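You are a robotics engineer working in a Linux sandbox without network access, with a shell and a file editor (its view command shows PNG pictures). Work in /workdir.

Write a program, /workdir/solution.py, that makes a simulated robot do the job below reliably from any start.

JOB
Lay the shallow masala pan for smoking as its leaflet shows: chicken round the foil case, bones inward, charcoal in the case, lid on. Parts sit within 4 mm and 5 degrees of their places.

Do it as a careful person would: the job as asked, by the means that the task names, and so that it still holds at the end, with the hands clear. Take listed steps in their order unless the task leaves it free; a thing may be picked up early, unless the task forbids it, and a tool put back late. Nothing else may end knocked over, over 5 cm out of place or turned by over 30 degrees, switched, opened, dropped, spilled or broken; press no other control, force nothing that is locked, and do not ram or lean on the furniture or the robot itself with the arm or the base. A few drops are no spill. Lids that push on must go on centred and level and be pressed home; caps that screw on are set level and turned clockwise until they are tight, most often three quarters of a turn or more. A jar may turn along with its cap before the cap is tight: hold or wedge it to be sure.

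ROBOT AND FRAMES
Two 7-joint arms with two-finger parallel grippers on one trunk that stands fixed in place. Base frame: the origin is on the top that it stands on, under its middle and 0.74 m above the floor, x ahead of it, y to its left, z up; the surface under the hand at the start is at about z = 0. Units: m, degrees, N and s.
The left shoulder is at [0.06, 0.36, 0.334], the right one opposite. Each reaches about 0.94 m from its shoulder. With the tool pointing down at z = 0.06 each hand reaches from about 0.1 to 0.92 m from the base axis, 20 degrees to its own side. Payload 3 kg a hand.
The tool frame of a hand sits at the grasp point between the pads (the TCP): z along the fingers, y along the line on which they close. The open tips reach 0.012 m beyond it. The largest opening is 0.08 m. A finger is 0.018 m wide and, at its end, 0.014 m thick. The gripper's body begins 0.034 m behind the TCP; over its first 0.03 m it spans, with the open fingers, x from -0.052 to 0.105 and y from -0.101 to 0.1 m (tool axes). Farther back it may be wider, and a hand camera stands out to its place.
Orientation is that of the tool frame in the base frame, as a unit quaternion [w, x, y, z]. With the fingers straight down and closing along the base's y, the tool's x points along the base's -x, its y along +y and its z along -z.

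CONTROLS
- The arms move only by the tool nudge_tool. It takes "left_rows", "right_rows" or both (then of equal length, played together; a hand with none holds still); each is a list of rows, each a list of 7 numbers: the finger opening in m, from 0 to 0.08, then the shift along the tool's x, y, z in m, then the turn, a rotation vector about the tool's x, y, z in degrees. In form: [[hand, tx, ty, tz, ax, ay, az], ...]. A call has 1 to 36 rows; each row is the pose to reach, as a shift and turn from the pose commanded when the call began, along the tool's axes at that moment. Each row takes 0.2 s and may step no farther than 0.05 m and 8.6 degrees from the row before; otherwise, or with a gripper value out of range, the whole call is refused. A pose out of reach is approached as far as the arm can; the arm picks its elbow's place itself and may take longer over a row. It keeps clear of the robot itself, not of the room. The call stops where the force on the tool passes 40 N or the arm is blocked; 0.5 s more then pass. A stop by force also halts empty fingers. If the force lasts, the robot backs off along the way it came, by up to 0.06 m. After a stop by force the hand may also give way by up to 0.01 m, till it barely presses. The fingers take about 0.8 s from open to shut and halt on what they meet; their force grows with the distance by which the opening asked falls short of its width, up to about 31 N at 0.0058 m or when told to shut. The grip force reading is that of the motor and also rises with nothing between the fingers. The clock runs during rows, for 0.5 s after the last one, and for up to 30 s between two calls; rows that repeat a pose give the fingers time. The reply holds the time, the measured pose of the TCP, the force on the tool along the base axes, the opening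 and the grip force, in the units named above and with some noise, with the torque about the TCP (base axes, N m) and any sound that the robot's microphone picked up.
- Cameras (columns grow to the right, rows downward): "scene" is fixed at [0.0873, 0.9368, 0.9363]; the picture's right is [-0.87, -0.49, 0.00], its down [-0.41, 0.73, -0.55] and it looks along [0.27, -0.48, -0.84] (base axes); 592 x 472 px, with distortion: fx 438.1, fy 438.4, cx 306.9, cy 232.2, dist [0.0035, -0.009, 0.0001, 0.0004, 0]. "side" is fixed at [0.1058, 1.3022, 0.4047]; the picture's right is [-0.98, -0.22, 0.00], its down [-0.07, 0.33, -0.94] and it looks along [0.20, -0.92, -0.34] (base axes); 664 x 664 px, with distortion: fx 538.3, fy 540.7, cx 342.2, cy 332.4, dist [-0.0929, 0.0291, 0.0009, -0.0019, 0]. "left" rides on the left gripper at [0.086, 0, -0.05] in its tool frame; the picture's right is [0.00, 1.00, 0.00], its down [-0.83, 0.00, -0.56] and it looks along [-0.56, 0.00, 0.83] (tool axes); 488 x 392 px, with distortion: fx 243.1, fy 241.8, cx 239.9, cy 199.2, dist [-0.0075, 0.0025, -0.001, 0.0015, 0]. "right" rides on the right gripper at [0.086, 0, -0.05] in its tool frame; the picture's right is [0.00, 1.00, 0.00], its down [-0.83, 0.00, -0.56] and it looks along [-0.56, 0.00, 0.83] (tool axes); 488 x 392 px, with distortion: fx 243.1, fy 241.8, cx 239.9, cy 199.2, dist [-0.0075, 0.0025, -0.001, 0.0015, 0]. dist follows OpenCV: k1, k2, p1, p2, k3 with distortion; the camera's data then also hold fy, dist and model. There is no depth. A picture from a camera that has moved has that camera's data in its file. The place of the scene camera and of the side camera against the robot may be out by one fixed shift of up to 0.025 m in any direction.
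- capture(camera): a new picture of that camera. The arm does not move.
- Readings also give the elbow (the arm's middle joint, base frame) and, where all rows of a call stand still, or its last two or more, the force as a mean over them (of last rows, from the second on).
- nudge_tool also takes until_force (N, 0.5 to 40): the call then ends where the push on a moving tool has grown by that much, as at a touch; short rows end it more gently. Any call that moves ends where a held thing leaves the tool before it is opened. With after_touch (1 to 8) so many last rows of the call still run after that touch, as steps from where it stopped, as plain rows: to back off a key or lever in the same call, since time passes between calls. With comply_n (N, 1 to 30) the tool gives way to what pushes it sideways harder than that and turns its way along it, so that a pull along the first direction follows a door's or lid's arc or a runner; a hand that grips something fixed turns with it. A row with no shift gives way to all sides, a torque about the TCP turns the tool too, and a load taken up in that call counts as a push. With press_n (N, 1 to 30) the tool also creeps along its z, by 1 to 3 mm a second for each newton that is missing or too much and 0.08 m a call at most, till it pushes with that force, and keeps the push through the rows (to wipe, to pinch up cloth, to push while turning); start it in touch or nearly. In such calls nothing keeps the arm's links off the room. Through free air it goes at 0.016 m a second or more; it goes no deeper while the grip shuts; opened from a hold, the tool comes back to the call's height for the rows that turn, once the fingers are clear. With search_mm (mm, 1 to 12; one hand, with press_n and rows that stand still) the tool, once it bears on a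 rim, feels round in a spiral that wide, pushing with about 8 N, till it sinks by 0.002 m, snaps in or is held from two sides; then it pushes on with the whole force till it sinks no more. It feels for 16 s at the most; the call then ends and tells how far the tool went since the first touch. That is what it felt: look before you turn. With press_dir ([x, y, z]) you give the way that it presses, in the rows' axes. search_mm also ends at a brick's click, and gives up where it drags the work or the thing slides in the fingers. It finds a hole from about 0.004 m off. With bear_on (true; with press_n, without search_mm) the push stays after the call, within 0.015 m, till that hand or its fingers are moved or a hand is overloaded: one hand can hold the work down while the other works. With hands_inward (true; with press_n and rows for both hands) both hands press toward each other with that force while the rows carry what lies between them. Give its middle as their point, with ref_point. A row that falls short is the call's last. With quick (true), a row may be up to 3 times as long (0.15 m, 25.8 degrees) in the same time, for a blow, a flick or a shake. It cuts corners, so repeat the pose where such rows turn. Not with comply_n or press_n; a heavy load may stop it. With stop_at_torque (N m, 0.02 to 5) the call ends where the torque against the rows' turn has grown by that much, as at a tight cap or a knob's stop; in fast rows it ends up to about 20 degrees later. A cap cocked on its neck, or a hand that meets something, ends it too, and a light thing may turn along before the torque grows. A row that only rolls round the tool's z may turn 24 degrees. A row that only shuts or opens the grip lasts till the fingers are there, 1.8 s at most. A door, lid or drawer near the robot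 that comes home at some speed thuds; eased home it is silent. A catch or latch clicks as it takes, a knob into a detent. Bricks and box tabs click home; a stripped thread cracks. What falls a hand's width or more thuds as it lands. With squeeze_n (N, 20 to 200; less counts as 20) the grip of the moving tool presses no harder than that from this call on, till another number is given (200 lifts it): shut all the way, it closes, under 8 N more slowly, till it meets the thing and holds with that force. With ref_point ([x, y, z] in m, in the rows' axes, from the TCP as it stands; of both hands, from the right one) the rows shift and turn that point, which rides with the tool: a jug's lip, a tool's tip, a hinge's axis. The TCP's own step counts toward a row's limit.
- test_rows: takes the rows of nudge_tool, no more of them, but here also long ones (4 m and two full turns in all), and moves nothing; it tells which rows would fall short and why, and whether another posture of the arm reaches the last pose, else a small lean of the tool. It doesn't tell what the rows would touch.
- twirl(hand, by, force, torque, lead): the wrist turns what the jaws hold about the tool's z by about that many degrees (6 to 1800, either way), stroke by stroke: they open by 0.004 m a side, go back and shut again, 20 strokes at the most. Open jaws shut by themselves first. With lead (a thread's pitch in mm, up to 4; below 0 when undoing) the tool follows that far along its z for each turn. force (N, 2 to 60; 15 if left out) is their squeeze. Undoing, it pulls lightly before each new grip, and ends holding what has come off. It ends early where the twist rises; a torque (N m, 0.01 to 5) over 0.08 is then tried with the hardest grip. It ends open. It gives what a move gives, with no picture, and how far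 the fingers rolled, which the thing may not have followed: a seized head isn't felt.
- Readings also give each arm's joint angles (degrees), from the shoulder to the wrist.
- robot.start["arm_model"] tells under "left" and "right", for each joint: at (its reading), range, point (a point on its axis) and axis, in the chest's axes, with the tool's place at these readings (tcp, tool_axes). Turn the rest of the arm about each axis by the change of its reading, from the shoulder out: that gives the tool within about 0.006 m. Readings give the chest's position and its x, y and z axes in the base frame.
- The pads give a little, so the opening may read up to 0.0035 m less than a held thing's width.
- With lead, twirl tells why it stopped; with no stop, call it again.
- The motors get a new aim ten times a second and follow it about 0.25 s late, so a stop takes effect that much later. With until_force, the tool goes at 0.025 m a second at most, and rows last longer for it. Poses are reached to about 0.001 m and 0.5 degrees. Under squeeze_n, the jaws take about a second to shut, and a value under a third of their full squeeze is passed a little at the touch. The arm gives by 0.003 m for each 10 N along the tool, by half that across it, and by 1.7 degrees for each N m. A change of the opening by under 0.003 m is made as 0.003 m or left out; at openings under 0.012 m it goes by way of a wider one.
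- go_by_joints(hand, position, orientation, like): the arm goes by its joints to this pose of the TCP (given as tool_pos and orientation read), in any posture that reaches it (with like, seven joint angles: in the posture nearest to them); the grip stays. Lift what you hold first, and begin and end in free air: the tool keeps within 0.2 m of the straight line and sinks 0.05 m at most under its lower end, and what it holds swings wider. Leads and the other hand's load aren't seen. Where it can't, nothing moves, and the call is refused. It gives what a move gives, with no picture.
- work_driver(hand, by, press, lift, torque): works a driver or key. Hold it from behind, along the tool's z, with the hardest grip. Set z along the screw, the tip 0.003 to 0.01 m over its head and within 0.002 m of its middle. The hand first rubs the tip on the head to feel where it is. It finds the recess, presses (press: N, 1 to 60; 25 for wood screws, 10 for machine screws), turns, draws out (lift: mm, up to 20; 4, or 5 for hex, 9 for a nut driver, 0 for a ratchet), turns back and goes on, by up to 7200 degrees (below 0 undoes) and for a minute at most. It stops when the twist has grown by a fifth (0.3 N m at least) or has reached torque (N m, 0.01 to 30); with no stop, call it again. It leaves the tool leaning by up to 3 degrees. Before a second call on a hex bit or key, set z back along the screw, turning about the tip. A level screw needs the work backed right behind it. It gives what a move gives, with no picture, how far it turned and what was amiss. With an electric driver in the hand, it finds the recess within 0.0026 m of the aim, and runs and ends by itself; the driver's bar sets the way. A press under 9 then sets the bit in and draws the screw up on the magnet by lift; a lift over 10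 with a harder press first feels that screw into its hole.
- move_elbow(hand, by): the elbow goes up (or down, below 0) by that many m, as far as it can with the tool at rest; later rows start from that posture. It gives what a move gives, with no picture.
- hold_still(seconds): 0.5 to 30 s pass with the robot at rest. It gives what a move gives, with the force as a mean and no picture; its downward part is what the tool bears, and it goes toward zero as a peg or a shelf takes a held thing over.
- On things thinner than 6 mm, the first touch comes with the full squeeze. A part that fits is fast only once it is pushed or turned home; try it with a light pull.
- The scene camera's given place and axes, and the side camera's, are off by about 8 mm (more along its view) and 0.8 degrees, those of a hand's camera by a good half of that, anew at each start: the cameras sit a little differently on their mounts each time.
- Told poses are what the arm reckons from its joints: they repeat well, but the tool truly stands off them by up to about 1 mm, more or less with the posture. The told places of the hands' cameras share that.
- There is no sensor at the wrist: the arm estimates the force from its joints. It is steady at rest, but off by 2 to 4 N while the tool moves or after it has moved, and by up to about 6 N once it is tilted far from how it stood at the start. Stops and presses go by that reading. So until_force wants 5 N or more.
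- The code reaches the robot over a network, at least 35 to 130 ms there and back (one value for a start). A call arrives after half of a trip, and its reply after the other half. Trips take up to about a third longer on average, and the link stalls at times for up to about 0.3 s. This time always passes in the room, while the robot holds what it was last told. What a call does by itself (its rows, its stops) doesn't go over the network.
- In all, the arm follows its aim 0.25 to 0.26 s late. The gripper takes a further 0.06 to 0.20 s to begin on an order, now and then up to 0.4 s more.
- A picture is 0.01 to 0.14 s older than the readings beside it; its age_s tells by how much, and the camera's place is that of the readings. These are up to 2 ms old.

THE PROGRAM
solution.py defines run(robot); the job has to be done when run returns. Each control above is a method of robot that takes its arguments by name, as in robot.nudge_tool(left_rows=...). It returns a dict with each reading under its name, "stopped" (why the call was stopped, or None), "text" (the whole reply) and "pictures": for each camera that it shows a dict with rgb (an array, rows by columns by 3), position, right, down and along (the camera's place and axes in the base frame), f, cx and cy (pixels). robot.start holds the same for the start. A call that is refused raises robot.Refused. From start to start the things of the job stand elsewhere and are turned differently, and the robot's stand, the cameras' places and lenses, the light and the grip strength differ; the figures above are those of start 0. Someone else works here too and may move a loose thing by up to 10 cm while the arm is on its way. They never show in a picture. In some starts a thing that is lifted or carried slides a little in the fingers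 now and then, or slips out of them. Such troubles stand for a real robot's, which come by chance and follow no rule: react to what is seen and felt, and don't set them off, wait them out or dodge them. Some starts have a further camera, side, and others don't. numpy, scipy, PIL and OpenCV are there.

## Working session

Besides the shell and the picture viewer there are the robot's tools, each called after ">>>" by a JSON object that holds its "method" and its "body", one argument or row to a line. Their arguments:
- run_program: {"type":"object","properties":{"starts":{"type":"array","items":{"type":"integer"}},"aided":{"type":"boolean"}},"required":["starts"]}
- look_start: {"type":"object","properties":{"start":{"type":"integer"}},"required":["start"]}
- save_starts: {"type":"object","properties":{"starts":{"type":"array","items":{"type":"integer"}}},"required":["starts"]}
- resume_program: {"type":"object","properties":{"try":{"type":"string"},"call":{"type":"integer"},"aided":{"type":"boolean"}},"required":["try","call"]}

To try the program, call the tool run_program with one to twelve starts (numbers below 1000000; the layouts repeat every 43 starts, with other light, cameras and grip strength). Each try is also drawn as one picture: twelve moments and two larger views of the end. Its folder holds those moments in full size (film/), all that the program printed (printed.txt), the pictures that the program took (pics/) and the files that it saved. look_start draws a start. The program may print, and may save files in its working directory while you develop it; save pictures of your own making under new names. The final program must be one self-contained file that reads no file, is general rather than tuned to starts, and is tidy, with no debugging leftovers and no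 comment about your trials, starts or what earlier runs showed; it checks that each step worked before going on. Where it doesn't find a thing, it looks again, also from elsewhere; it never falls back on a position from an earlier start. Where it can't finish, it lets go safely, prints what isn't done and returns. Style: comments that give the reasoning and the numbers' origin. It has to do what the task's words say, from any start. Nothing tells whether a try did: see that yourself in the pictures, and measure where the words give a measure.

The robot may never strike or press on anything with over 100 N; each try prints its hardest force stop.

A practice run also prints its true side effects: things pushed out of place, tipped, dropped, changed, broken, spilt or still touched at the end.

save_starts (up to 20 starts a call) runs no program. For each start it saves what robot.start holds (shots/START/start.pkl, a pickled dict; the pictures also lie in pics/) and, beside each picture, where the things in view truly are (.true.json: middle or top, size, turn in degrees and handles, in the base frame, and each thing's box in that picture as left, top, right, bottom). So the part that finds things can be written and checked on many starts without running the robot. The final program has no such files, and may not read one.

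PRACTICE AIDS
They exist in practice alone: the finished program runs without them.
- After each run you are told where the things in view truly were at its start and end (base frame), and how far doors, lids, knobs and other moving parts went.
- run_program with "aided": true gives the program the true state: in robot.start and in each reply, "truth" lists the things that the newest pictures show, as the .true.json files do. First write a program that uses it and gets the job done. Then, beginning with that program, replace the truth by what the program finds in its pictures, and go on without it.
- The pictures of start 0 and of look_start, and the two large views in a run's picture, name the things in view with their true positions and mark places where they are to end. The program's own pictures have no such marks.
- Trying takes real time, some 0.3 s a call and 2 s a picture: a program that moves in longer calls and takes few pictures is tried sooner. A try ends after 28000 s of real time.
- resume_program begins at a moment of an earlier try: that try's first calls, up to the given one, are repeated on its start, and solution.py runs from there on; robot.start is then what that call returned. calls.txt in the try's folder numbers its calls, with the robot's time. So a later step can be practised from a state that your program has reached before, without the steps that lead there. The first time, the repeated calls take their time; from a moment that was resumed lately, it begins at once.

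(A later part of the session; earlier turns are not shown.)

```bash
cd /workdir && cat src/30_picture.py src/31_shapes.py src/32_spotting.py
```

```text
# ---------------------------------------------------------------- pictures

def sample(image, pixels):
    """The image at pixels (n, m, 2), interpolated; zero outside."""
    return cv2.remap(image, pixels.astype(np.float32), None, cv2.INTER_LINEAR)


def hand_in_view(tool, width):
    """Corners of the gripper's body and of its fingers' tips and roots, with a millimetre to spare."""
    body = [(x, y, z) for x in (0, 0.033) for y in (-0.06, 0.06) for z in (-0.034, -0.05)]
    fingers = [[(x, side * (width / 2 + y), z) for x in (-0.0095, 0.0095) for y, z in profile]
               for side in (-1, 1)
               for profile in ([(0.0, 0.0105), (0.0135, 0.0105), (0.018, -0.01), (0.0, -0.01)],
                               [(0.007, -0.008), (0.018, -0.008), (0.032, -0.05), (0.015, -0.05)])]
    return [tool(corners) for corners in [body, *fingers]]


class Picture:
    """A picture with its camera. mount is the camera's true pose in its told one."""

    def __init__(self, data, mount, hand, stance=None):
        self.rgb = np.asarray(data["rgb"], np.float32)
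        self.stance = stance        # the tool's pose and the joint angles
        self.told = Pose(data["position"], np.array([data["right"], data["down"], data["along"]]).T)
        self.pose = self.told @ mount
        self.K = np.array([[data["f"], 0, data["cx"]], [0, data.get("fy", data["f"]), data["cy"]], [0, 0, 1]])
        self.dist = np.array(data.get("dist", [0.0] * 5), float)
        self.hand = self.mask(hand)
        self.clear = np.pad(1 - self.hand[3:-3, 3:-3], 3)

    def mask(self, parts):
        """1 where any of these convex parts shows."""
        mask = np.zeros(self.rgb.shape[:2], np.float32)
        for part in parts:
            corners = cv2.convexHull(np.clip(self.project(part), -5000, 5000).astype(np.float32))
            cv2.fillConvexPoly(mask, np.round(corners * 16).astype(np.int32), 1, shift=4)
        return mask

    def project(self, points):
        """Pixels (..., 2) of points in the base frame; far outside for those behind or beside it."""
        local = self.pose.inv()(points)
        x, y = np.moveaxis(local[..., :2] / np.maximum(local[..., 2:], 1e-4), -1, 0)
        k1, k2, p1, p2, k3 = self.dist
        r2 = np.minimum(x * x + y * y, 2.0)
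        gain = 1 + r2 * (k1 + r2 * (k2 + r2 * k3))
        x, y = (x * gain + 2 * p1 * x * y + p2 * (r2 + 2 * x * x),
                y * gain + 2 * p2 * x * y + p1 * (r2 + 2 * y * y))
        return np.stack([x * self.K[0, 0] + self.K[0, 2], y * self.K[1, 1] + self.K[1, 2]], -1)

    def rays(self, pixels):
        """Unit directions (n, 3) of pixels, in the camera's own axes."""
        plane = cv2.undistortPoints(np.asarray(pixels, float).reshape(-1, 1, 2), self.K, self.dist)[:, 0]
        rays = np.c_[plane, np.ones(len(plane))]
        return rays / np.linalg.norm(rays, axis=1, keepdims=True)

    def at(self, image, points):
        """An image of this picture's size at points (n, 3) of the base frame."""
        return sample(image, self.project(points)[:, None])[:, 0]

    def sees(self, points):
        """Which points lie in the picture and not behind the hand."""
        return self.at(self.clear, points) > 0.99

    @cached_property
    def edges(self):
        """Each edge's direction as (cos 2a, sin 2a), scaled by how it stands out nearby.

        So a faint edge in the hand's shadow counts about as much as a bright one. Red against
        blue is a fourth channel: it marks the marinade's border, and no shadow changes it.
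        """
        logs = np.log(cv2.GaussianBlur(self.rgb, (0, 0), 0.8) + 12)
        gy, gx = np.gradient(np.dstack([logs, 1.5 * (logs[..., 0] - logs[..., 2])]), axis=(0, 1))
        strength = np.sqrt((gx * gx + gy * gy).sum(2))
        scale = strength * (cv2.GaussianBlur(strength, (0, 0), 3) + np.median(strength)) + 1e-9
        return np.dstack([(gx * gx - gy * gy).sum(2), 2 * (gx * gy).sum(2)]) * (self.clear / scale)[..., None]


def on_level(camera, rays, z):
    rays = rays @ camera.R.T
    return camera.p + rays * (z - camera.p[2]) / np.minimum(rays[:, 2:], -1e-3)


class Shape:
    """A thing's looks in its own frame: convex parts, and closed lines that show as edges."""

    def __init__(self, parts=(), lines=()):
        self.parts, self.lines = list(parts), list(lines)
        self.size = np.abs(np.vstack(self.parts + self.lines)[:, :2]).max()

    @cached_property
    def points(self):
        """Points all over it, some 4 mm apart."""
        cloud = [(part[:, None] + part) / 2 for part in self.parts]
        cloud += [np.linspace(line, np.roll(line, -1, 0), 60) for line in self.lines]
        return thinned(np.vstack([points.reshape(-1, 3) for points in cloud]), 0.004)

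    def outline(self, picture, pose):
        """Points on the outline in this picture, and the edge's direction at each as in Picture.edges."""
        hulls = [part[cv2.convexHull(picture.project(pose(part)).astype(np.float32), returnPoints=False)[:, 0]]
                 for part in self.parts]
        points, angles = [], []
        for loop in hulls + self.lines:
            sides = np.diff(picture.project(pose(np.vstack([loop, loop[:1]]))), axis=0)
            run = np.r_[0, np.cumsum(np.minimum(np.hypot(*sides.T), 300))]
            at = np.interp(np.linspace(0, run[-1], int(min(run[-1] / 1.5, 150)), endpoint=False), run, range(len(run)))
            i = at.astype(int)
            points.append(loop[i] + (np.roll(loop, -1, 0) - loop)[i] * (at - i)[:, None])
            angles.append(2 * np.arctan2(sides[i, 0], -sides[i, 1]))
        points, angles = np.vstack(points), np.concatenate(angles)
        shown = picture.sees(pose(points))
        if len(self.parts) > 1:
            inner = cv2.erode(picture.mask([pose(part) for part in self.parts]), np.ones((3, 3)))
            shown &= picture.at(inner, pose(points)) < 0.5
        return points[shown], np.c_[np.cos(angles), np.sin(angles)][shown]

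    def match(self, pictures, pose, steps=np.zeros((1, 6)), blur=0.0):
        """How well the outline lies on edges, for the pose nudged by each step.

        About 1 where the thing is, about 0 elsewhere. blur (m) widens the edges.
        """
        turns = (Rotation.from_rotvec(steps[:, 3:]).as_matrix() @ pose.R).transpose(0, 2, 1)
        total, count = np.zeros(len(steps)), 0
        for picture in pictures:
            points, directions = self.outline(picture, pose)
            sigma = blur * picture.K[0, 0] / np.linalg.norm(pose.p - picture.pose.p)
            edges = cv2.GaussianBlur(picture.edges, (0, 0), sigma) if sigma > 0.7 else picture.edges
            for some in np.array_split(np.arange(len(steps)), len(steps) // 2000 + 1) if len(points) else ():
                placed = points @ turns[some] + (pose.p + steps[some, :3])[:, None]
                total[some] += (sample(edges, picture.project(placed)) * directions).sum((1, 2))
            count += len(points)
        return total / max(count, 30)

    def fit(self, pictures, pose, ways, rounds=4):
        """The best match, and its pose, within some steps (k, 6) each way of the given pose."""
        travels = np.linalg.norm(ways[:, :3], axis=1) + 0.7 * self.size * np.linalg.norm(ways[:, 3:], axis=1)
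        most, least = (8, 3) if len(ways) < 4 else (4, 2)
        counts = np.clip(travels / 0.0015, least, most).astype(int)
        ways, blur = ways / counts[:, None], 0.35 * (travels / counts).max()
        for _ in range(rounds):
            steps = np.stack(np.meshgrid(*[np.arange(-n, n + 1) for n in counts]), -1).reshape(-1, len(ways)) @ ways
            matches = self.match(pictures, pose, steps, blur)
            pose = pose.nudged(steps[np.argmax(matches)])
            ways, blur, counts = ways / 2.5, blur / 2.5, [least] * len(ways)
        return float(matches.max()), pose


def sliding(shift, degrees=0.0, lift=0.0):
    """The ways in which a thing on a level surface may be off."""
    ways = np.diag([shift, shift, lift, 0, 0, np.radians(degrees)])
    return ways[ways.any(1)]


# ---------------------------------------------------------------- the things' shapes

def lofted(sections):
    """Convex parts between elliptic sections along x: (x, middle y, middle z, half y, half z) in mm."""
    ring = circle(1, 0, 16)[:, [2, 0, 1]]
    rings = [([x, y, z] + ring * [0, ry, rz]) / 1000 for x, y, z, ry, rz in sections]
    return [np.vstack(pair) for pair in zip(rings, rings[1:])]


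def tube(radius, path):
    ball = radius * np.vstack([circle(np.cos(a), np.sin(a), 12) for a in np.radians([-70, -35, 0, 35, 70])])
    return [np.vstack([ball + a, ball + b]) for a, b in zip(path, path[1:])]


# Measured from the things' silhouettes, in mm about the middle of each.
# A drumstick lies along x with its bone toward -x.
DRUMSTICK = Shape(lofted([
    (-38.3, 0.6, -7.5, 3.5, 3.4), (-36.5, 0.6, -7.3, 6.6, 6.0), (-32, 0.7, -7, 8.9, 7.4), (-26, 0.6, -7, 6.7, 6.0),
    (-21, -0.2, -6.1, 4.8, 4.6), (-12, -1.2, -4, 9.1, 8.4), (0, 0.2, -3.1, 14.4, 11.6), (10, -0.2, -0.8, 15.2, 16.2),
    (18, 0.1, -0.3, 17.7, 15.4), (26, -0.1, -1.8, 15.3, 13.3), (32, -0.5, -1.3, 11.6, 10.2),
    (36, -0.8, -0.7, 7.1, 5.0), (38.7, -0.5, -1.1, 1.7, 0.8)]))
CHUNK = Shape([np.array([
    (24.1, -2.5, -10.4), (-22.8, 9.9, 9.5), (-18.3, -18.6, 5.2), (-9.8, 17.1, -13.7), (1.2, 5.8, 16.7),
    (-24, -4.1, -11.8), (11, -17.8, 1.1), (18.4, 15.3, 4.5), (2, -7.9, -15.5), (-20.1, -13.5, 11.8),
    (-12.8, 19.5, 0.9), (-20.9, 16.9, -9.8), (18.8, 16.6, -14), (16.2, -12.5, -16.1), (-23.9, -10.1, 2.5),
    (-15.5, -13.5, -15.6), (-24.6, 11.4, -11), (-17, -10, 13.7), (3.2, -17.7, -12.2), (-5.1, 14.6, 12),
    (18.8, -9.6, 9.5), (20.9, 10.5, 0.8)]) / 1000])
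# The charcoal as it is to stand, its long side upright.
CHARCOAL = Shape([np.array([
    (12.8, 11.8, 16.5), (-13.7, 8.8, -16.9), (-14, -7.6, 17), (13.2, -2.1, -15.6), (13.1, -10.4, 16.4),
    (-12.3, -11.1, 0.9), (-3.2, 11.9, 16.1), (13, 10.5, -1.7), (8.1, -8.5, -4), (-13.2, 6.2, 4.8),
    (-0.8, -9.6, -16.2), (12.5, 7.4, -16.9), (-3, 4.4, 17.7), (12.6, -6.7, 0.4), (8.7, 12.4, -0.8),
    (12.9, 11.1, -13.1), (-13.3, 11.7, -7.9), (1.9, -11.5, 16.2)]) / 1000])
# The round things count from the middle of their foot. The case shows by its floor and by the underside of its rim.
CASE = Shape(lines=[circle(0.033, 0.0255, 60), circle(0.021, 0.003, 60)])
UPTURNED_CASE = Shape(lines=[circle(0.033, 0.027, 60), circle(0.022, 0.0, 60)])        # by its rim and its foot
KNOB = Shape(lines=[circle(0.0185, 0.056, 30)])
LID = Shape(lines=[circle(0.125, 0.009, 120), circle(0.112, 0.013, 120), *KNOB.lines])
RIM_RADIUS, RIM_HEIGHT = 0.120, 0.0732      # the inner edge of the pan's bright rim
RIM = Shape(lines=[circle(RIM_RADIUS, RIM_HEIGHT, 150)])
HANDLES = Shape([part * [side, 1, 1] for side in (-1, 1) for part in tube(0.0055, [
    (0.126, 0.0352, 0.057), (0.149, 0.0322, 0.057), (0.158, 0.027, 0.057), (0.1615, 0.016, 0.057),
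    (0.1615, -0.016, 0.057), (0.158, -0.027, 0.057), (0.149, -0.0322, 0.057), (0.126, -0.0352, 0.057)])])
TRAY = Shape(lines=[np.vstack([np.roll(circle(radius, 0.004, 24), -6 * i, 0)[:7] + (0.143 * x, 0.1005 * y, 0)
                               for i, (x, y) in enumerate([(1, 1), (-1, 1), (-1, -1), (1, -1)])])
                    for radius in (0.012, 0.0068)])     # outside and inside its low wall
LEAFLET = Shape(lines=[np.array([(0, -0.21, 0.002), (0, 0.21, 0.002), (0.153, 0.21, 0.265), (0.153, -0.21, 0.265)])])


# ---------------------------------------------------------------- the pan's rim as a gauge

def rim_rays(picture, middle, reach):
    """Rays to where the pan's dark inside meets its bright rim, sought so far (m) about a guess."""
    offsets = np.arange(-reach, reach, 0.0002)
    points = np.r_[middle[:2], RIM_HEIGHT] + circle(1, 0, 120)[:, None] * (RIM_RADIUS + offsets)[:, None]
    pixels = picture.project(points)
    # Masala and marinade have next to no blue; steel has.
    blue = ndimage.gaussian_filter1d(sample(np.ascontiguousarray(picture.rgb[..., 2]), pixels), 2, axis=1)
    rise = np.gradient(blue, axis=1) / (np.minimum.accumulate(blue, axis=1) + 25)
    # The first steep rise outward: the rim's outer edge may rise again to a bright top.
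    steep = (rise > 0.5 * rise.max(1, keepdims=True)) & (rise >= np.roll(rise, -1, 1)) & (rise >= np.roll(rise, 1, 1))
    found = pixels[np.arange(len(pixels)), steep.argmax(1)]
    good = sample(picture.clear, pixels).all(1) & (blue.max(1) > 1.8 * blue.min(1) + 8)
    return picture.rays(found[good]) if good.any() else np.zeros((0, 3))


def rim_misfit(camera, rays, middle):
    """How far the rays pass the rim, in pixels or thereabouts."""
    points = on_level(camera, rays, RIM_HEIGHT)
    return (np.hypot(*(points[:, :2] - middle).T) - RIM_RADIUS) * 240 / np.linalg.norm(points - camera.p, axis=1)


def mount_and_middle(near, far, middle):
    """The camera's mount and the pan's middle, from near and far pictures of the rim."""
    pictures, unknowns = near + far, np.r_[np.zeros(6), middle[:2]]
    for reach in (0.02, 0.006, 0.003):
        for picture in pictures:
            picture.pose = picture.told @ Pose().nudged(unknowns[:6])
        rays = [rim_rays(picture, unknowns[6:], reach) for picture in pictures]

        def misfit(x):
            mount = Pose().nudged(x[:6])
            # The mount is said to be off by some 4 mm and 0.4 degrees.
            return np.concatenate([rim_misfit(p.told @ mount, r, x[6:]) for p, r in zip(pictures, rays)]
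                                  + [x[:6] / [0.003, 0.003, 0.006, 0.005, 0.005, 0.005]])
        result = least_squares(misfit, unknowns, loss="soft_l1", f_scale=0.3, x_scale=0.001)
        unknowns = result.x
    # A near picture shows over a third of the rim, and the arm's own error leaves a misfit of up to 0.5.
    if min(map(len, rays[:len(near)])) < 25 or np.median(np.abs(result.fun)) > 0.8:
        raise Setback("the pictures of the pan don't agree")
    return Pose().nudged(unknowns[:6]), unknowns[6:]


# ---------------------------------------------------------------- spotting things in a picture

def patch(picture, middle, reach, spacing):
    """Points (n, m, 3) round a middle, and which of them show and are within reach on the top."""
    x, y = np.meshgrid(*[np.arange(-reach, reach, spacing)] * 2)
    grid = middle + np.dstack([x, y, 0 * x])
    shown = sample(picture.clear, picture.project(grid)) > 0
    return grid, shown & (np.hypot(x, y) < reach) & (grid[..., 0] > 0.03) & (grid[..., 0] < WALL_X)


def peaks(values, least, apart):
    """Where a map has its separate maxima above a least value, the highest first."""
    rows, columns = np.nonzero((values == ndimage.maximum_filter(values, 2 * apart + 1)) & (values > least))
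    kept = []
    for spot in sorted(zip(rows, columns), key=lambda spot: -values[spot]):
        if all(np.hypot(*np.subtract(spot, other)) > apart for other in kept):
            kept.append(spot)
    return kept


def best_first(fits):
    return sorted(fits, key=lambda fit: -fit[0])


def sweep(shape, picture, middle, reach, rests, turn=0, spacing=0.004):
    """Matches and poses, the best first, of a shape anywhere within reach of a middle.

    rests are the ways in which it may lie there; turn is the step between the headings
    to try, or 0 for a round thing.
    """
    poses = [flat(*middle, yaw) @ rest for rest in rests for yaw in range(0, 360, turn or 360)]
    grid, inside = patch(picture, middle, reach, spacing)
    steps = np.pad(grid[inside] - middle, ((0, 0), (0, 3)))
    matches = np.zeros((*inside.shape, len(poses)), np.float32)
    for i, pose in enumerate(poses):
        matches[inside, i] = shape.match([picture], pose, steps, 0.35 * spacing)
    # The coarse grid can't tell a thing from its likeness turned about, so several ways are refined.
    matches = ndimage.maximum_filter(matches, (3, 3, 1))
    return best_first(
        best_first(shape.fit([picture], poses[i].shifted(grid[spot] - middle), sliding(2 * spacing, 0.7 * turn), 3)
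                   for i in np.argsort(-matches[spot])[:4])[0]
        for spot in peaks(ndimage.gaussian_filter(matches.max(2), 0.7), 0.1, 5)[:20])


def dark_spots(picture, middle, reach):
    """The contrasts and places of black things about 0.03 across."""
    grid, inside = patch(picture, middle, reach, 0.002)
    brightness = ndimage.uniform_filter(sample(picture.rgb.max(2), picture.project(grid)), 5) + 5
    # Two thirds of the surroundings must be brighter: that rules out the corners of larger dark things.
    around = [np.roll(brightness, step[:2].round().astype(int), (0, 1)) for step in circle(15, 0, 12)]
    contrast = np.sort(around, axis=0)[4] / brightness * ndimage.binary_erosion(inside, iterations=5)
    return [(contrast[spot], Pose(grid[spot])) for spot in peaks(contrast, 1.6, 12)]


def leaflets(pictures):
    """The poses of the leaflets along the wall: the middle of each one's lower edge."""
    ways = np.array([[0.03, 0, 0, 0, 0, 0], [0, 0.03, 0, 0, 0, 0], [0, 0, 0, 0, 0, np.radians(5)]])
    found = []
    for match, pose in best_first(LEAFLET.fit(pictures, flat(0.53, y, 0), ways) for y in np.arange(-0.7, 1.0, 0.05)):
        if match > 1.0 and all(abs(pose.p[1] - other.p[1]) > 0.42 for other in found):
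            found.append(pose)
    return found
```

```bash
cd /workdir && cat src/40_things.py
```

```text
# ---------------------------------------------------------------- the things

MASALA, TRAY_FLOOR, CASE_FLOOR = 0.008, 0.004, 0.003    # how high they lift what lies on them

HALF_TURNS = (rot_x(180), rot_y(180), rot_z(180))
LOWEST_LEAN = 54        # any farther, and the hand's cable plug would meet the surface

Grip = namedtuple("Grip", "pose width")     # the tool in the thing's frame; the width between the pads


def resting(shape, turns):
    """The shape turned in each of these ways, with its lowest point at z = 0."""
    return [Pose([0, 0, -(shape.points @ R[2]).min()], R) for R in turns]


class Thing:
    """A loose thing, and where it was last seen."""

    rests = [Pose()]    # the ways in which it may lie on a level surface
    usual = 1           # so many of them come about unless it is dropped
    turn = 0            # degrees between the headings to try in a search; 0 for a round thing
    spacing = 0.004     # and m between the places
    widths = ()         # between the pads, along its x, y and z
    bulk = (0, 0, 0)    # where it is thickest
    likenesses = ()     # turns after which it looks much the same from afar
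    tipped = False      # whether it leans off the pose that is noted for it

    def __init__(self):
        self.pose = None

    @property
    def points(self):
        return self.pose(self.shape.points)

    @property
    def upright(self):
        return self.pose.R[2, 2] > 0.9

    @property
    def rest(self):
        """The way in which it lies now, as in rests."""
        return Pose([0, 0, self.pose.p[2] - self.points[:, 2].min()], rot_z(-self.pose.yaw) @ self.pose.R)

    def looks(self, pose):
        """The shape that shows when it lies so."""
        return self.shape

    def sweep(self, picture, middle, reach, rests=None):
        rests = rests or self.rests[:self.usual]
        return sweep(self.looks(rests[0]), picture, middle, reach, rests, self.turn, self.spacing)

    def hints(self, picture, middle):
        """Where it may be in a picture from afar: scores and poses."""
        return self.sweep(picture, middle, 0.5)

    def looks_right(self, picture, pose):
        return True

    def ways(self, shift, degrees):
        """The ways in which it may be off where it is."""
        return sliding(shift, degrees * bool(self.turn))

    def fit(self, pictures, guess, shift, degrees):
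        """The best match near a pose, and the pose for it."""
        shape = self.looks(guess)
        match, pose = shape.fit(pictures, guess, self.ways(shift, degrees))
        # It may have been moved between the pictures, so each of them has to show it.
        return match * all(shape.match([picture], pose)[0] > 0.5 * match - 0.15 for picture in pictures), pose

    def grips(self):
        """The grips by which it can be laid in its place."""
        return []

    def plain_grips(self, twist):
        """Grips across each of its level axes, or so many degrees askew; the finger tips stay 5 or 10 mm up."""
        middle, bottom = self.pose(self.bulk)[:2], self.points[:, 2].min()
        return [Grip(self.pose.inv() @ Pose([*middle, bottom + z], pointing_down(heading(axis) + side + twist, lean)),
                     width + 0.018 * abs(np.sin(np.radians(twist))))        # askew, the pads meet it by their edges
                for z, leans in ((0.0185, (0, 20, -20, 35, 50)), (0.0235, (45,))) for lean in leans
                for axis, width in zip(self.pose.R.T, self.widths) if abs(axis[2]) < 0.5 and width < 0.07
                for side in (90, -90)]

    def turning_up(self):
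        """A grip for a quarter turn that brings its top up (or sideways first), and how it then rests.

        The hand leans over the end that goes up, so that it is clear of the surface before and after.
        """
        rising = self.pose.R[:, 2] if self.pose.R[2, 2] > -0.5 else self.pose.R[:, 0]
        frame = flat(*self.pose.p, heading(rising))
        length, _, height = frame.inv()(self.points).max(0)
        tool = frame @ Pose([length - 0.006, 0, height - 0.0055], pointing_down(180, LOWEST_LEAN))
        width = self.widths[np.argmax(np.abs(frame.R[:, 1] @ self.pose.R))]
        turned = rot_y(np.degrees(np.arcsin(rising[2])) - 90) @ frame.R.T @ self.pose.R
        return Grip(self.pose.inv() @ tool, width), resting(self.shape, [turned])[0]


class Pan(Thing):
    name, shape = "pan", RIM

    @property
    def points(self):
        return self.pose(np.vstack([RIM.points, circle(0.127, 0.075, 150), HANDLES.points]))

    def holds(self, point):
        return apart(point, self.pose.p) < RIM_RADIUS

    def hides(self, point, camera):
        """The share of a point's surroundings that its wall hides from a camera."""
        sight = np.linspace(point + circle(0.025, 0, 8), camera, 100)
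        inside = np.linalg.norm((sight - self.pose.p)[..., :2], axis=2) < RIM_RADIUS + 0.003
        crossing = (inside != inside[0]) & (sight[..., 2] < RIM_HEIGHT)
        return np.mean(crossing.any(0) & (inside[0] == self.holds(point)))


class Tray(Thing):
    name, shape, turn, spacing = "tray", TRAY, 6, 0.012

    def holds(self, point):
        return (np.abs(self.pose.inv()(point)[:2]) < TRAY.points[:, :2].max(0)).all()


class Lid(Thing):
    name, shape, play = "lid", LID, 0.014

    @property
    def points(self):
        return self.pose(np.vstack([LID.points, circle(0.07, 0.03, 60)]))      # with the glass dome

    def looks_right(self, picture, pose):
        # The pan's rim may pass for its ring; but the knob matches from 0.85 up, and what lies in the pan far less.
        return KNOB.fit([picture], pose, sliding(0.005))[0] > 0.7

    def ways(self, shift, degrees):
        # Off the top it may also hang askew, or sit up on the pan's rim.
        return np.diag([shift] * 3 + [0.05] * 3)[:5] if self.pose.p[2] > 0.01 else sliding(shift)

    def grips(self):
        # By the knob. Near the arm's own column, the hand has to lean away from it.
        return [Grip(Pose([0, 0, 0.05], pointing_down(yaw, lean)), 0.037) for lean in (25, 0) for yaw in HEADINGS]


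class Case(Thing):
    name, shape, play = "foil case", CASE, 0.012
    rests = [Pose(), Pose([0, 0, 0.029], rot_x(180))]

    @property
    def points(self):
        return self.pose(np.vstack([circle(0.032, 0.028, 60), circle(0.02, 0.003, 40)]))

    def looks(self, pose):
        return CASE if pose.R[2, 2] > 0 else UPTURNED_CASE

    def turning_up(self, yaw=180, lean=LOWEST_LEAN):
        """Upside down, it is held by its wall from any side; the quarter turn stands it on its rim."""
        frame = flat(*self.pose.p, yaw + 180)
        grip = Grip(self.pose.inv() @ frame @ Pose([0, 0, -0.008], pointing_down(180, lean)), 0.059)
        return grip, Pose([0, 0, 0.034], rot_y(-90) @ frame.R.T @ self.pose.R)

    def grips(self):
        # High on its flared wall; among the chicken, only the finger tips reach down to its rim.
        return [Grip(Pose([0, 0, z], pointing_down(yaw, lean)), 0.062)
                for z, lean in ((0.024, 0), (0.026, 20), (0.026, -20), (0.026, 35), (0.026, 45), (0.032, 0))
                for yaw in HEADINGS]


class Chicken(Thing):
    turn = 15

    def hints(self, picture, middle):
        return []


class Drumstick(Chicken):
    name, shape, play = "drumstick", DRUMSTICK, 0.008
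    rests = [Pose([0, 0, 0.0155])]
    widths, bulk = (0.078, 0.033, 0.031), (0.016, 0, 0)

    def grips(self):
        # Upright, the gripper's body would meet the pan's rim, so the hand leans toward the pan's
        # middle and clears the rim by 5 mm. The pads lie on the one straight stretch of the meat and
        # reach below its widest line, 1.5 mm short of the floor; elsewhere the wet taper squeezes out.
        return [Grip(Pose([x, 0, 0.001], pointing_down(0, lean)), 0.029) for x, lean in ((-0.003, 42), (-0.004, 35))]


class Chunk(Chicken):
    name, shape, play = "chunk", CHUNK, 0.006
    rests = resting(CHUNK, [np.eye(3), rot_x(180), rot_x(90), rot_x(-90), rot_y(90), rot_y(-90)])
    widths, likenesses = (0.047, 0.037, 0.031), HALF_TURNS

    def grips(self):
        # As for a drumstick; it lies farther out, so it is held nearer to its inner end.
        # The high grip is for where its neighbours leave the fingers no room.
        return [Grip(Pose([x, 0, z], pointing_down(0, lean)), 0.037)
                for x, z, lean in ((-0.008, 0.005, 42), (-0.010, 0.005, 35), (-0.008, 0.011, 42))]


class Charcoal(Thing):
    name, shape, play, turn = "charcoal", CHARCOAL, 0.009, 15
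    # Its foot is uneven: it stands either plumb or tipped by 7 degrees toward TIPS.
    TIPS = np.array([0.75, -0.66, 0.0])
    rests = resting(CHARCOAL, [rot_x(92), np.eye(3), rot_x(-90), rot_y(90), rot_y(-90), rot_x(180)])
    usual = 2
    widths, likenesses = (0.0265, 0.023, 0.034), HALF_TURNS

    def hints(self, picture, middle):
        return dark_spots(picture, middle + [0, 0, 0.015], 0.5)

    def looks_right(self, picture, pose):
        brightness = picture.rgb.max(2)
        return np.median(picture.at(brightness, pose(0.6 * CHARCOAL.points))) < 0.6 * np.median(brightness)

    def fit(self, pictures, guess, shift, degrees):
        """Also tells whether it is tipped; the pose is always the plumb one."""
        if not self.upright:
            return super().fit(pictures, guess, shift, degrees)
        fits = []
        for lean in (-2, 0, 7):
            tip = rot_vec(np.radians(lean) * np.cross([0, 0, 1], self.TIPS))
            rock = Pose([0, 0, -0.017], tip) @ Pose([0, 0, 0.017])      # about its foot
            match, pose = super().fit(pictures, guess @ rock, shift, degrees)
            fits.append((match, pose @ rock.inv()))
        # The ratio of these two matches is under 0.86 when it is plumb and over 0.96 when it is tipped.
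        self.tipped = fits[2][0] > 0.92 * fits[0][0]
        return fits[2 if self.tipped else 1]

    def grips(self):
        # By its top 4 mm: lower down, the finger tips would drag the case along by its rim. Over
        # the middle of the pan, the arm has room only if the hand leans away from it.
        return [Grip(Pose([0.002, 0, z], pointing_down(180, lean)), 0.023) for z, lean in ((0.025, 14), (0.0257, 22))]


def around(degrees, radius, rest):
    return flat(0, 0, MASALA, degrees) @ Pose([radius, 0, 0]) @ rest


# The leaflet's steps, with the places in its drawing from above (the pan's handles lie along x).
STEPS = ([(Case, Pose([0, 0, MASALA]))]
         + [(Drumstick, around(degrees, 0.0757, Drumstick.rests[0])) for degrees in (10, 130, 250, 50, 170, 290)]
         + [(Chunk, around(degrees, 0.084, Chunk.rests[0])) for degrees in (90, 210, 330)]
         + [(Charcoal, Pose([0, 0, MASALA + CASE_FLOOR]) @ Charcoal.rests[1])])
LID_SEAT = Pose([0, 0, 0.067])
```

```bash
cd /workdir && cat src/41_eyes.py
```

```text
# ---------------------------------------------------------------- looking

HEADINGS = (180, 135, 225, 90, 270, 45, 315, 0)     # of the hand's camera; toward the robot is easiest
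OVERVIEWS = ((0.40, 0.30, 0.62), (0.38, 0.70, 0.55), (0.38, -0.10, 0.55))      # places of the camera
# Heading, how far out from the pan's middle the camera is aimed, distance and elevation. Views aslant
# and from over the rim's edge are both needed: in one kind alone, a turn of the camera passes for a shift.
ASLANT, STEEP = (-0.03, 0.25, 63), (0.12, 0.15, 98)
RIM_VIEWS = ((180, *ASLANT), (90, *ASLANT), (90, *STEEP), (210, *STEEP), (270, *ASLANT), (330, *STEEP))
FAR = 0.33              # from here a picture shows 0.2 all round, twice as far as a thing may be moved
# The least match of a thing where it is expected, and where it is not. Chicken on masala
# matches from 0.55 up and bare masala below 0.4; all else stands out more.
SEEN, FOUND = 0.5, 0.8


def easiest(choices, cost, enough=40):
    """The first choice that costs little enough, else the cheapest, and its cost; None if all are impossible."""
    best, least = None, np.inf
    for choice in choices:
        price = cost(choice)
        if price < least:
            best, least = choice, price
        if least < enough:
            break
    return best, least


def viewing(camera, yaw, elevation):
    """The tool pose that has the camera at a place, looking down so steeply away from the heading yaw."""
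    axes = pointing_down(yaw, elevation - 56)       # the camera looks in toward the fingers by 34 degrees
    return Pose(camera - axes @ CAMERA_AT, axes)


class Scene:
    """The things of the job, found and followed with the camera on the working hand."""

    def __init__(self, robot, arm):
        self.robot, self.arm = robot, arm
        self.mount = Pose()
        self.pan, self.tray, self.lid, self.case, self.charcoal = Pan(), Tray(), Lid(), Case(), Charcoal()
        self.chicken = [Drumstick() for _ in range(6)] + [Chunk() for _ in range(3)]
        self.things = [self.pan, self.tray, self.lid, self.case, self.charcoal, *self.chicken]

    # -- what lies where

    def others(self, thing):
        return [other for other in self.things if other is not thing and other.pose is not None]

    def base(self, thing, point):
        """The pan or the tray, if a thing at this point lies on it."""
        for base in (self.pan, self.tray):
            if base.pose is not None and thing not in (self.pan, self.tray, self.lid) and base.holds(point):
                return base
        return None

    def ground(self, thing, point):
        """The point under this one on which a thing would lie."""
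        z = {self.pan: MASALA, self.tray: TRAY_FLOOR, None: 0.0}[self.base(thing, point)]
        if thing is self.lid and self.pan.holds(point):
            z = LID_SEAT.p[2]
        elif self.case in self.others(thing) and apart(point, self.case.pose.p) < 0.025:
            z += CASE_FLOOR
        return np.array([point[0], point[1], z])

    def put(self, thing, pose):
        """Note a thing's pose; what lies on the pan or the tray goes along with it."""
        for other in [other for other in self.others(thing) if self.base(other, other.pose.p) is thing]:
            other.pose = pose @ thing.pose.inv() @ other.pose
        thing.pose = pose

    def is_free(self, thing, pose, picture):
        """Whether a likeness of the thing is neither a drawing on a leaflet nor (a part of) another thing."""
        small = thing not in (self.pan, self.tray, self.lid)
        if self.arm.room.hides(pose.p, picture.pose.p) or (small and self.pan.hides(pose.p, picture.pose.p) > 0.6):
            return False
        for other in self.others(thing):
            if {thing, other} == {self.case, self.charcoal}:      # the one may stand in the other
                taken = 0
            elif small:
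                taken = {self.pan: 0, self.tray: 0, self.lid: 0.125}.get(other, 0.03)
            else:
                taken = 0.2 * (thing is not self.lid and other in (self.pan, self.tray, self.lid))
            if apart(pose.p, other.pose.p) < taken:
                return False
        return True

    # -- pictures

    def picture(self):
        data = self.robot.capture(camera=self.arm.side)["pictures"][self.arm.side]
        return Picture(data, self.mount, hand_in_view(self.arm.pose, self.arm.width), (self.arm.pose, self.arm.joints))

    def look_at(self, point, distance, elevation=80, headings=HEADINGS):
        """A picture of a point from the first of these sides that has a clear view and is easy to reach."""
        def cost(view):
            return self.arm.effort([view]) + (400 * self.pan.hides(point, view(CAMERA_AT)) if self.pan.pose else 0)
        for slope in elevation + np.array([0, -12, 20, -24, 35]):
            view, _ = easiest([viewing(point + rot_z(yaw) @ rot_y(-slope) @ [distance, 0, 0], yaw, slope)
                               for yaw in headings], cost, 80)
            if view:
                self.arm.travel([view])
                return self.picture()
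        raise Setback("there is no view of %s" % np.round(point, 2))

    def look_into_pan(self):
        """Two pictures from as near as shows the whole rim."""
        return [self.look_at(self.pan.pose.p + [0, 0, 0.025], 0.24, 78, headings)
                for headings in ((180, 150, 210), (90, 270, 60, 300))]

    def overviews(self):
        pictures = []
        for camera in OVERVIEWS:
            self.arm.travel([viewing(camera, 180, 78)])
            pictures.append(self.picture())
        return pictures

    # -- finding

    def calibrate(self):
        """Find the pan and calibrate the camera on its rim; returns the pictures from high above."""
        for _ in range(3):      # the pan may be moved between the pictures
            overviews = self.overviews()
            self.find(self.pan, overviews)
            with suppress(Setback):
                pictures = [self.look_at(self.pan.pose.p + rot_z(yaw) @ [out, 0, RIM_HEIGHT], distance, elevation,
                                         (yaw, yaw + 25, yaw - 25)) for yaw, out, distance, elevation in RIM_VIEWS]
                self.mount, middle = mount_and_middle(pictures, overviews, self.pan.pose.p)
                for picture in pictures + overviews:
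                    picture.pose = picture.told @ self.mount
                self.pan.pose = HANDLES.fit(pictures, flat(*middle, 0, self.pan.pose.yaw), sliding(0, 6))[1]
                return overviews
        raise Failed("the camera can't be calibrated on the pan")

    def survey(self):
        """Find the leaflets and all the things."""
        overviews = self.calibrate()
        self.arm.room.leaflets = leaflets(overviews)
        for thing in (self.lid, self.case, self.charcoal):
            self.find(thing, overviews)
        picture = self.find(self.tray, overviews)
        self.spot(self.chicken, picture, self.tray.pose.p)
        for piece in self.chicken:
            if piece.pose is None:
                self.find(piece)

    def spot(self, things, picture, middle):
        """Give these things the best matches round a point that no other thing has."""
        kinds = {type(thing): thing for thing in things}.values()
        for _, pose, kind in best_first((match, pose, kind) for kind in kinds
                                        for match, pose in kind.sweep(picture, self.ground(kind, middle), 0.2)
                                        if match > FOUND):
            thing = next((thing for thing in things if type(thing) is type(kind) and thing.pose is None), None)
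            if thing and self.is_free(thing, pose, picture) and thing.looks_right(picture, pose):
                thing.pose = pose

    def places_to_look(self, thing, last, overviews):
        """Where it was; then where it seems to be from high above; then everywhere."""
        if last is not None:
            yield last.p
        hints = best_first((score, pose) for picture in overviews or self.overviews()
                           for score, pose in thing.hints(picture, picture.pose.p * [0.9, 1, 0])
                           if self.is_free(thing, pose, picture))
        yield from [pose.p for _, pose in hints[:4]]
        if self.tray.pose and self.pan.pose:
            yield from [self.tray.pose.p, self.pan.pose.p, *self.pan.pose(circle(0.16, 0, 4))]
        yield from [np.array([x, y, 0]) for y in (0.3, 0.55, 0.05, 0.8, -0.2) for x in (0.52, 0.25)]

    def find(self, thing, overviews=None):
        """Look for a thing till it is found; returns the picture that shows it."""
        last = thing.pose
        if last is not None and self.base(thing, last.p):
            self.find(self.base(thing, last.p))      # that may be what was moved
            last = thing.pose
        for point in self.places_to_look(thing, last, overviews):
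            try:
                # Chicken hardly shows on masala: in the pan it takes a nearer look, and a fainter match counts.
                ground = self.ground(thing, point)
                faint = thing in self.chicken and self.pan.holds(ground)
                picture = self.look_at(ground, 0.25 if faint else FAR)
                likely = [pose for match, pose in thing.sweep(picture, ground, 0.2)
                          if match > (0.4 if faint and self.pan.holds(pose.p) else SEEN)
                          and self.is_free(thing, pose, picture) and thing.looks_right(picture, pose)]
                for pose in likely[:3]:
                    if self.confirm(thing, pose, picture):
                        return picture
            except Setback:
                continue
        raise Failed("the %s is nowhere to be seen" % thing.name)

    def confirm(self, thing, pose, far):
        """Look from nearer and from the side: only the thing itself matches in both pictures."""
        ground = self.ground(thing, pose.p)
        if thing in (self.pan, self.tray, self.lid):
            pictures = [far] if apart(far.pose.p, ground) < 0.09 else [self.look_at(ground, FAR)]
            ways = sliding(0.02, 4 * (thing is self.tray), 0.02 * (thing is self.pan))
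            match, pose = thing.shape.fit(pictures, pose, ways)
            if thing is self.pan:
                pose = flat(*pose.p, thing.pose.yaw if thing.pose else 0)
                pose = HANDLES.fit(pictures, pose, sliding(0, 88), 5)[1].at_height(0)
            elif thing is self.tray:
                # It looks the same turned about: take the heading nearest to the former one.
                pose = min((pose, pose @ flat(0, 0, 0, 180)), key=lambda pose: pose.gap(thing.pose or Pose())[1])
        else:
            near = self.look_at(ground + [0, 0, 0.015], 0.22, 80 if self.pan.holds(ground) else 58)
            fits = []
            for i, rest in enumerate(thing.rests):
                for _, pose in thing.sweep(near, ground, 0.016, [rest])[:1]:
                    match, pose = thing.looks(rest).fit([near, far], pose, sliding(0.003, 5 * bool(thing.turn)))
                    fits.append((match * (1 if i < thing.usual else 0.88), pose))
            match, pose = best_first(fits + [(0, pose)])[0]
        found = match > (SEEN if thing in self.chicken and self.pan.holds(ground) else FOUND)
        if found:
            self.put(thing, pose)
        return found

    def see(self, thing, pictures, shift, degrees):
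        """Refine a thing's pose; it must be about where it is thought to be."""
        match, pose = thing.fit(pictures, thing.pose, shift, degrees)
        if match < SEEN:
            raise Setback("it is not where it was")
        sight = pictures[-1].pose.p - pose.p
        along = rot_z(heading(sight))[:, 0]
        if sight[2] < 1.2 * along @ sight:
            # Seen only from low down, a millimetre of error in height would pass for two along the view.
            pose = pose.shifted(along * (along @ (thing.pose.p - pose.p)))
        thing.pose = pose

    def verify(self, thing, pictures):
        """Right side up and from near by, a thing matches at least 8 percent better than its likenesses."""
        if thing.upright and thing.likenesses:
            fits = [thing.shape.fit(pictures, thing.pose @ Pose(R=turn), sliding(0.004, 10))
                    for turn in (np.eye(3), *thing.likenesses)]
            match, pose = best_first(fits)[0]
            if match > 1.08 * fits[0][0]:
                thing.pose = pose
                raise Misjudged("it lies the other way round")

    def check(self, base, picture, allowed=0.004):
        """Whether the pan or the tray still stands where it did; if not, it is looked for."""
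        near, wide = [base.shape.fit([picture], base.pose, sliding(shift)) for shift in (0.0015, 0.008)]
        match, pose = near if near[0] > 0.85 * wide[0] else wide        # a rim has a second edge
        if match > FOUND and apart(pose.p, base.pose.p) < allowed:
            # One picture errs by half a millimetre, so it is weighed against the earlier ones.
            self.put(base, base.pose.shifted(0.4 * (pose.p - base.pose.p)))
            return True
        self.find(base)
        return False

    def see_held_lid(self, picture, expected):
        """The lid's pose in the fingers. It may have slid along the pads and swung about its knob."""
        x, y, z = self.arm.pose.R.T
        swing = np.radians(25) * y
        slides = np.array([[*0.008 * x, 0, 0, 0], [*0.008 * z, 0, 0, 0],
                           [*np.cross(swing, expected.p - self.arm.pose.p), *swing]])
        self.lid.pose = expected
        match, self.lid.pose = best_first(LID.fit([picture], pose, self.lid.ways(0.004, 0))
                                          for pose in (expected, LID.fit([picture], expected, slides)[1]))[0]
        if match < FOUND:
            raise Setback("it is not where it was in the fingers")

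    def has_shifted(self, before):
        """Whether the pan's handles or the chicken have moved since these pictures; the glass lid hides neither."""
        after = []
        for picture in before:
            self.arm.revisit(*picture.stance)
            after.append(self.picture())
        moves, kept = [], []
        for shape, pose in [(HANDLES, self.pan.pose)] + [(piece.shape, piece.pose) for piece in self.chicken]:
            pose = shape.fit(before, pose, sliding(0.004, 4))[1]
            match, now = shape.fit(after, pose, sliding(0.008, 8))
            moves.append(np.linalg.norm(now(shape.points) - pose(shape.points), axis=1).mean())
            kept.append(shape.fit(after, pose, sliding(0.001, 1))[0] / max(match, 0.1))
        # Through the glass one piece may fit some mm off, but hardly better than where it was.
        return moves[0] > 0.002 or np.median(moves) > 0.0015 or min(kept) < 0.55
```

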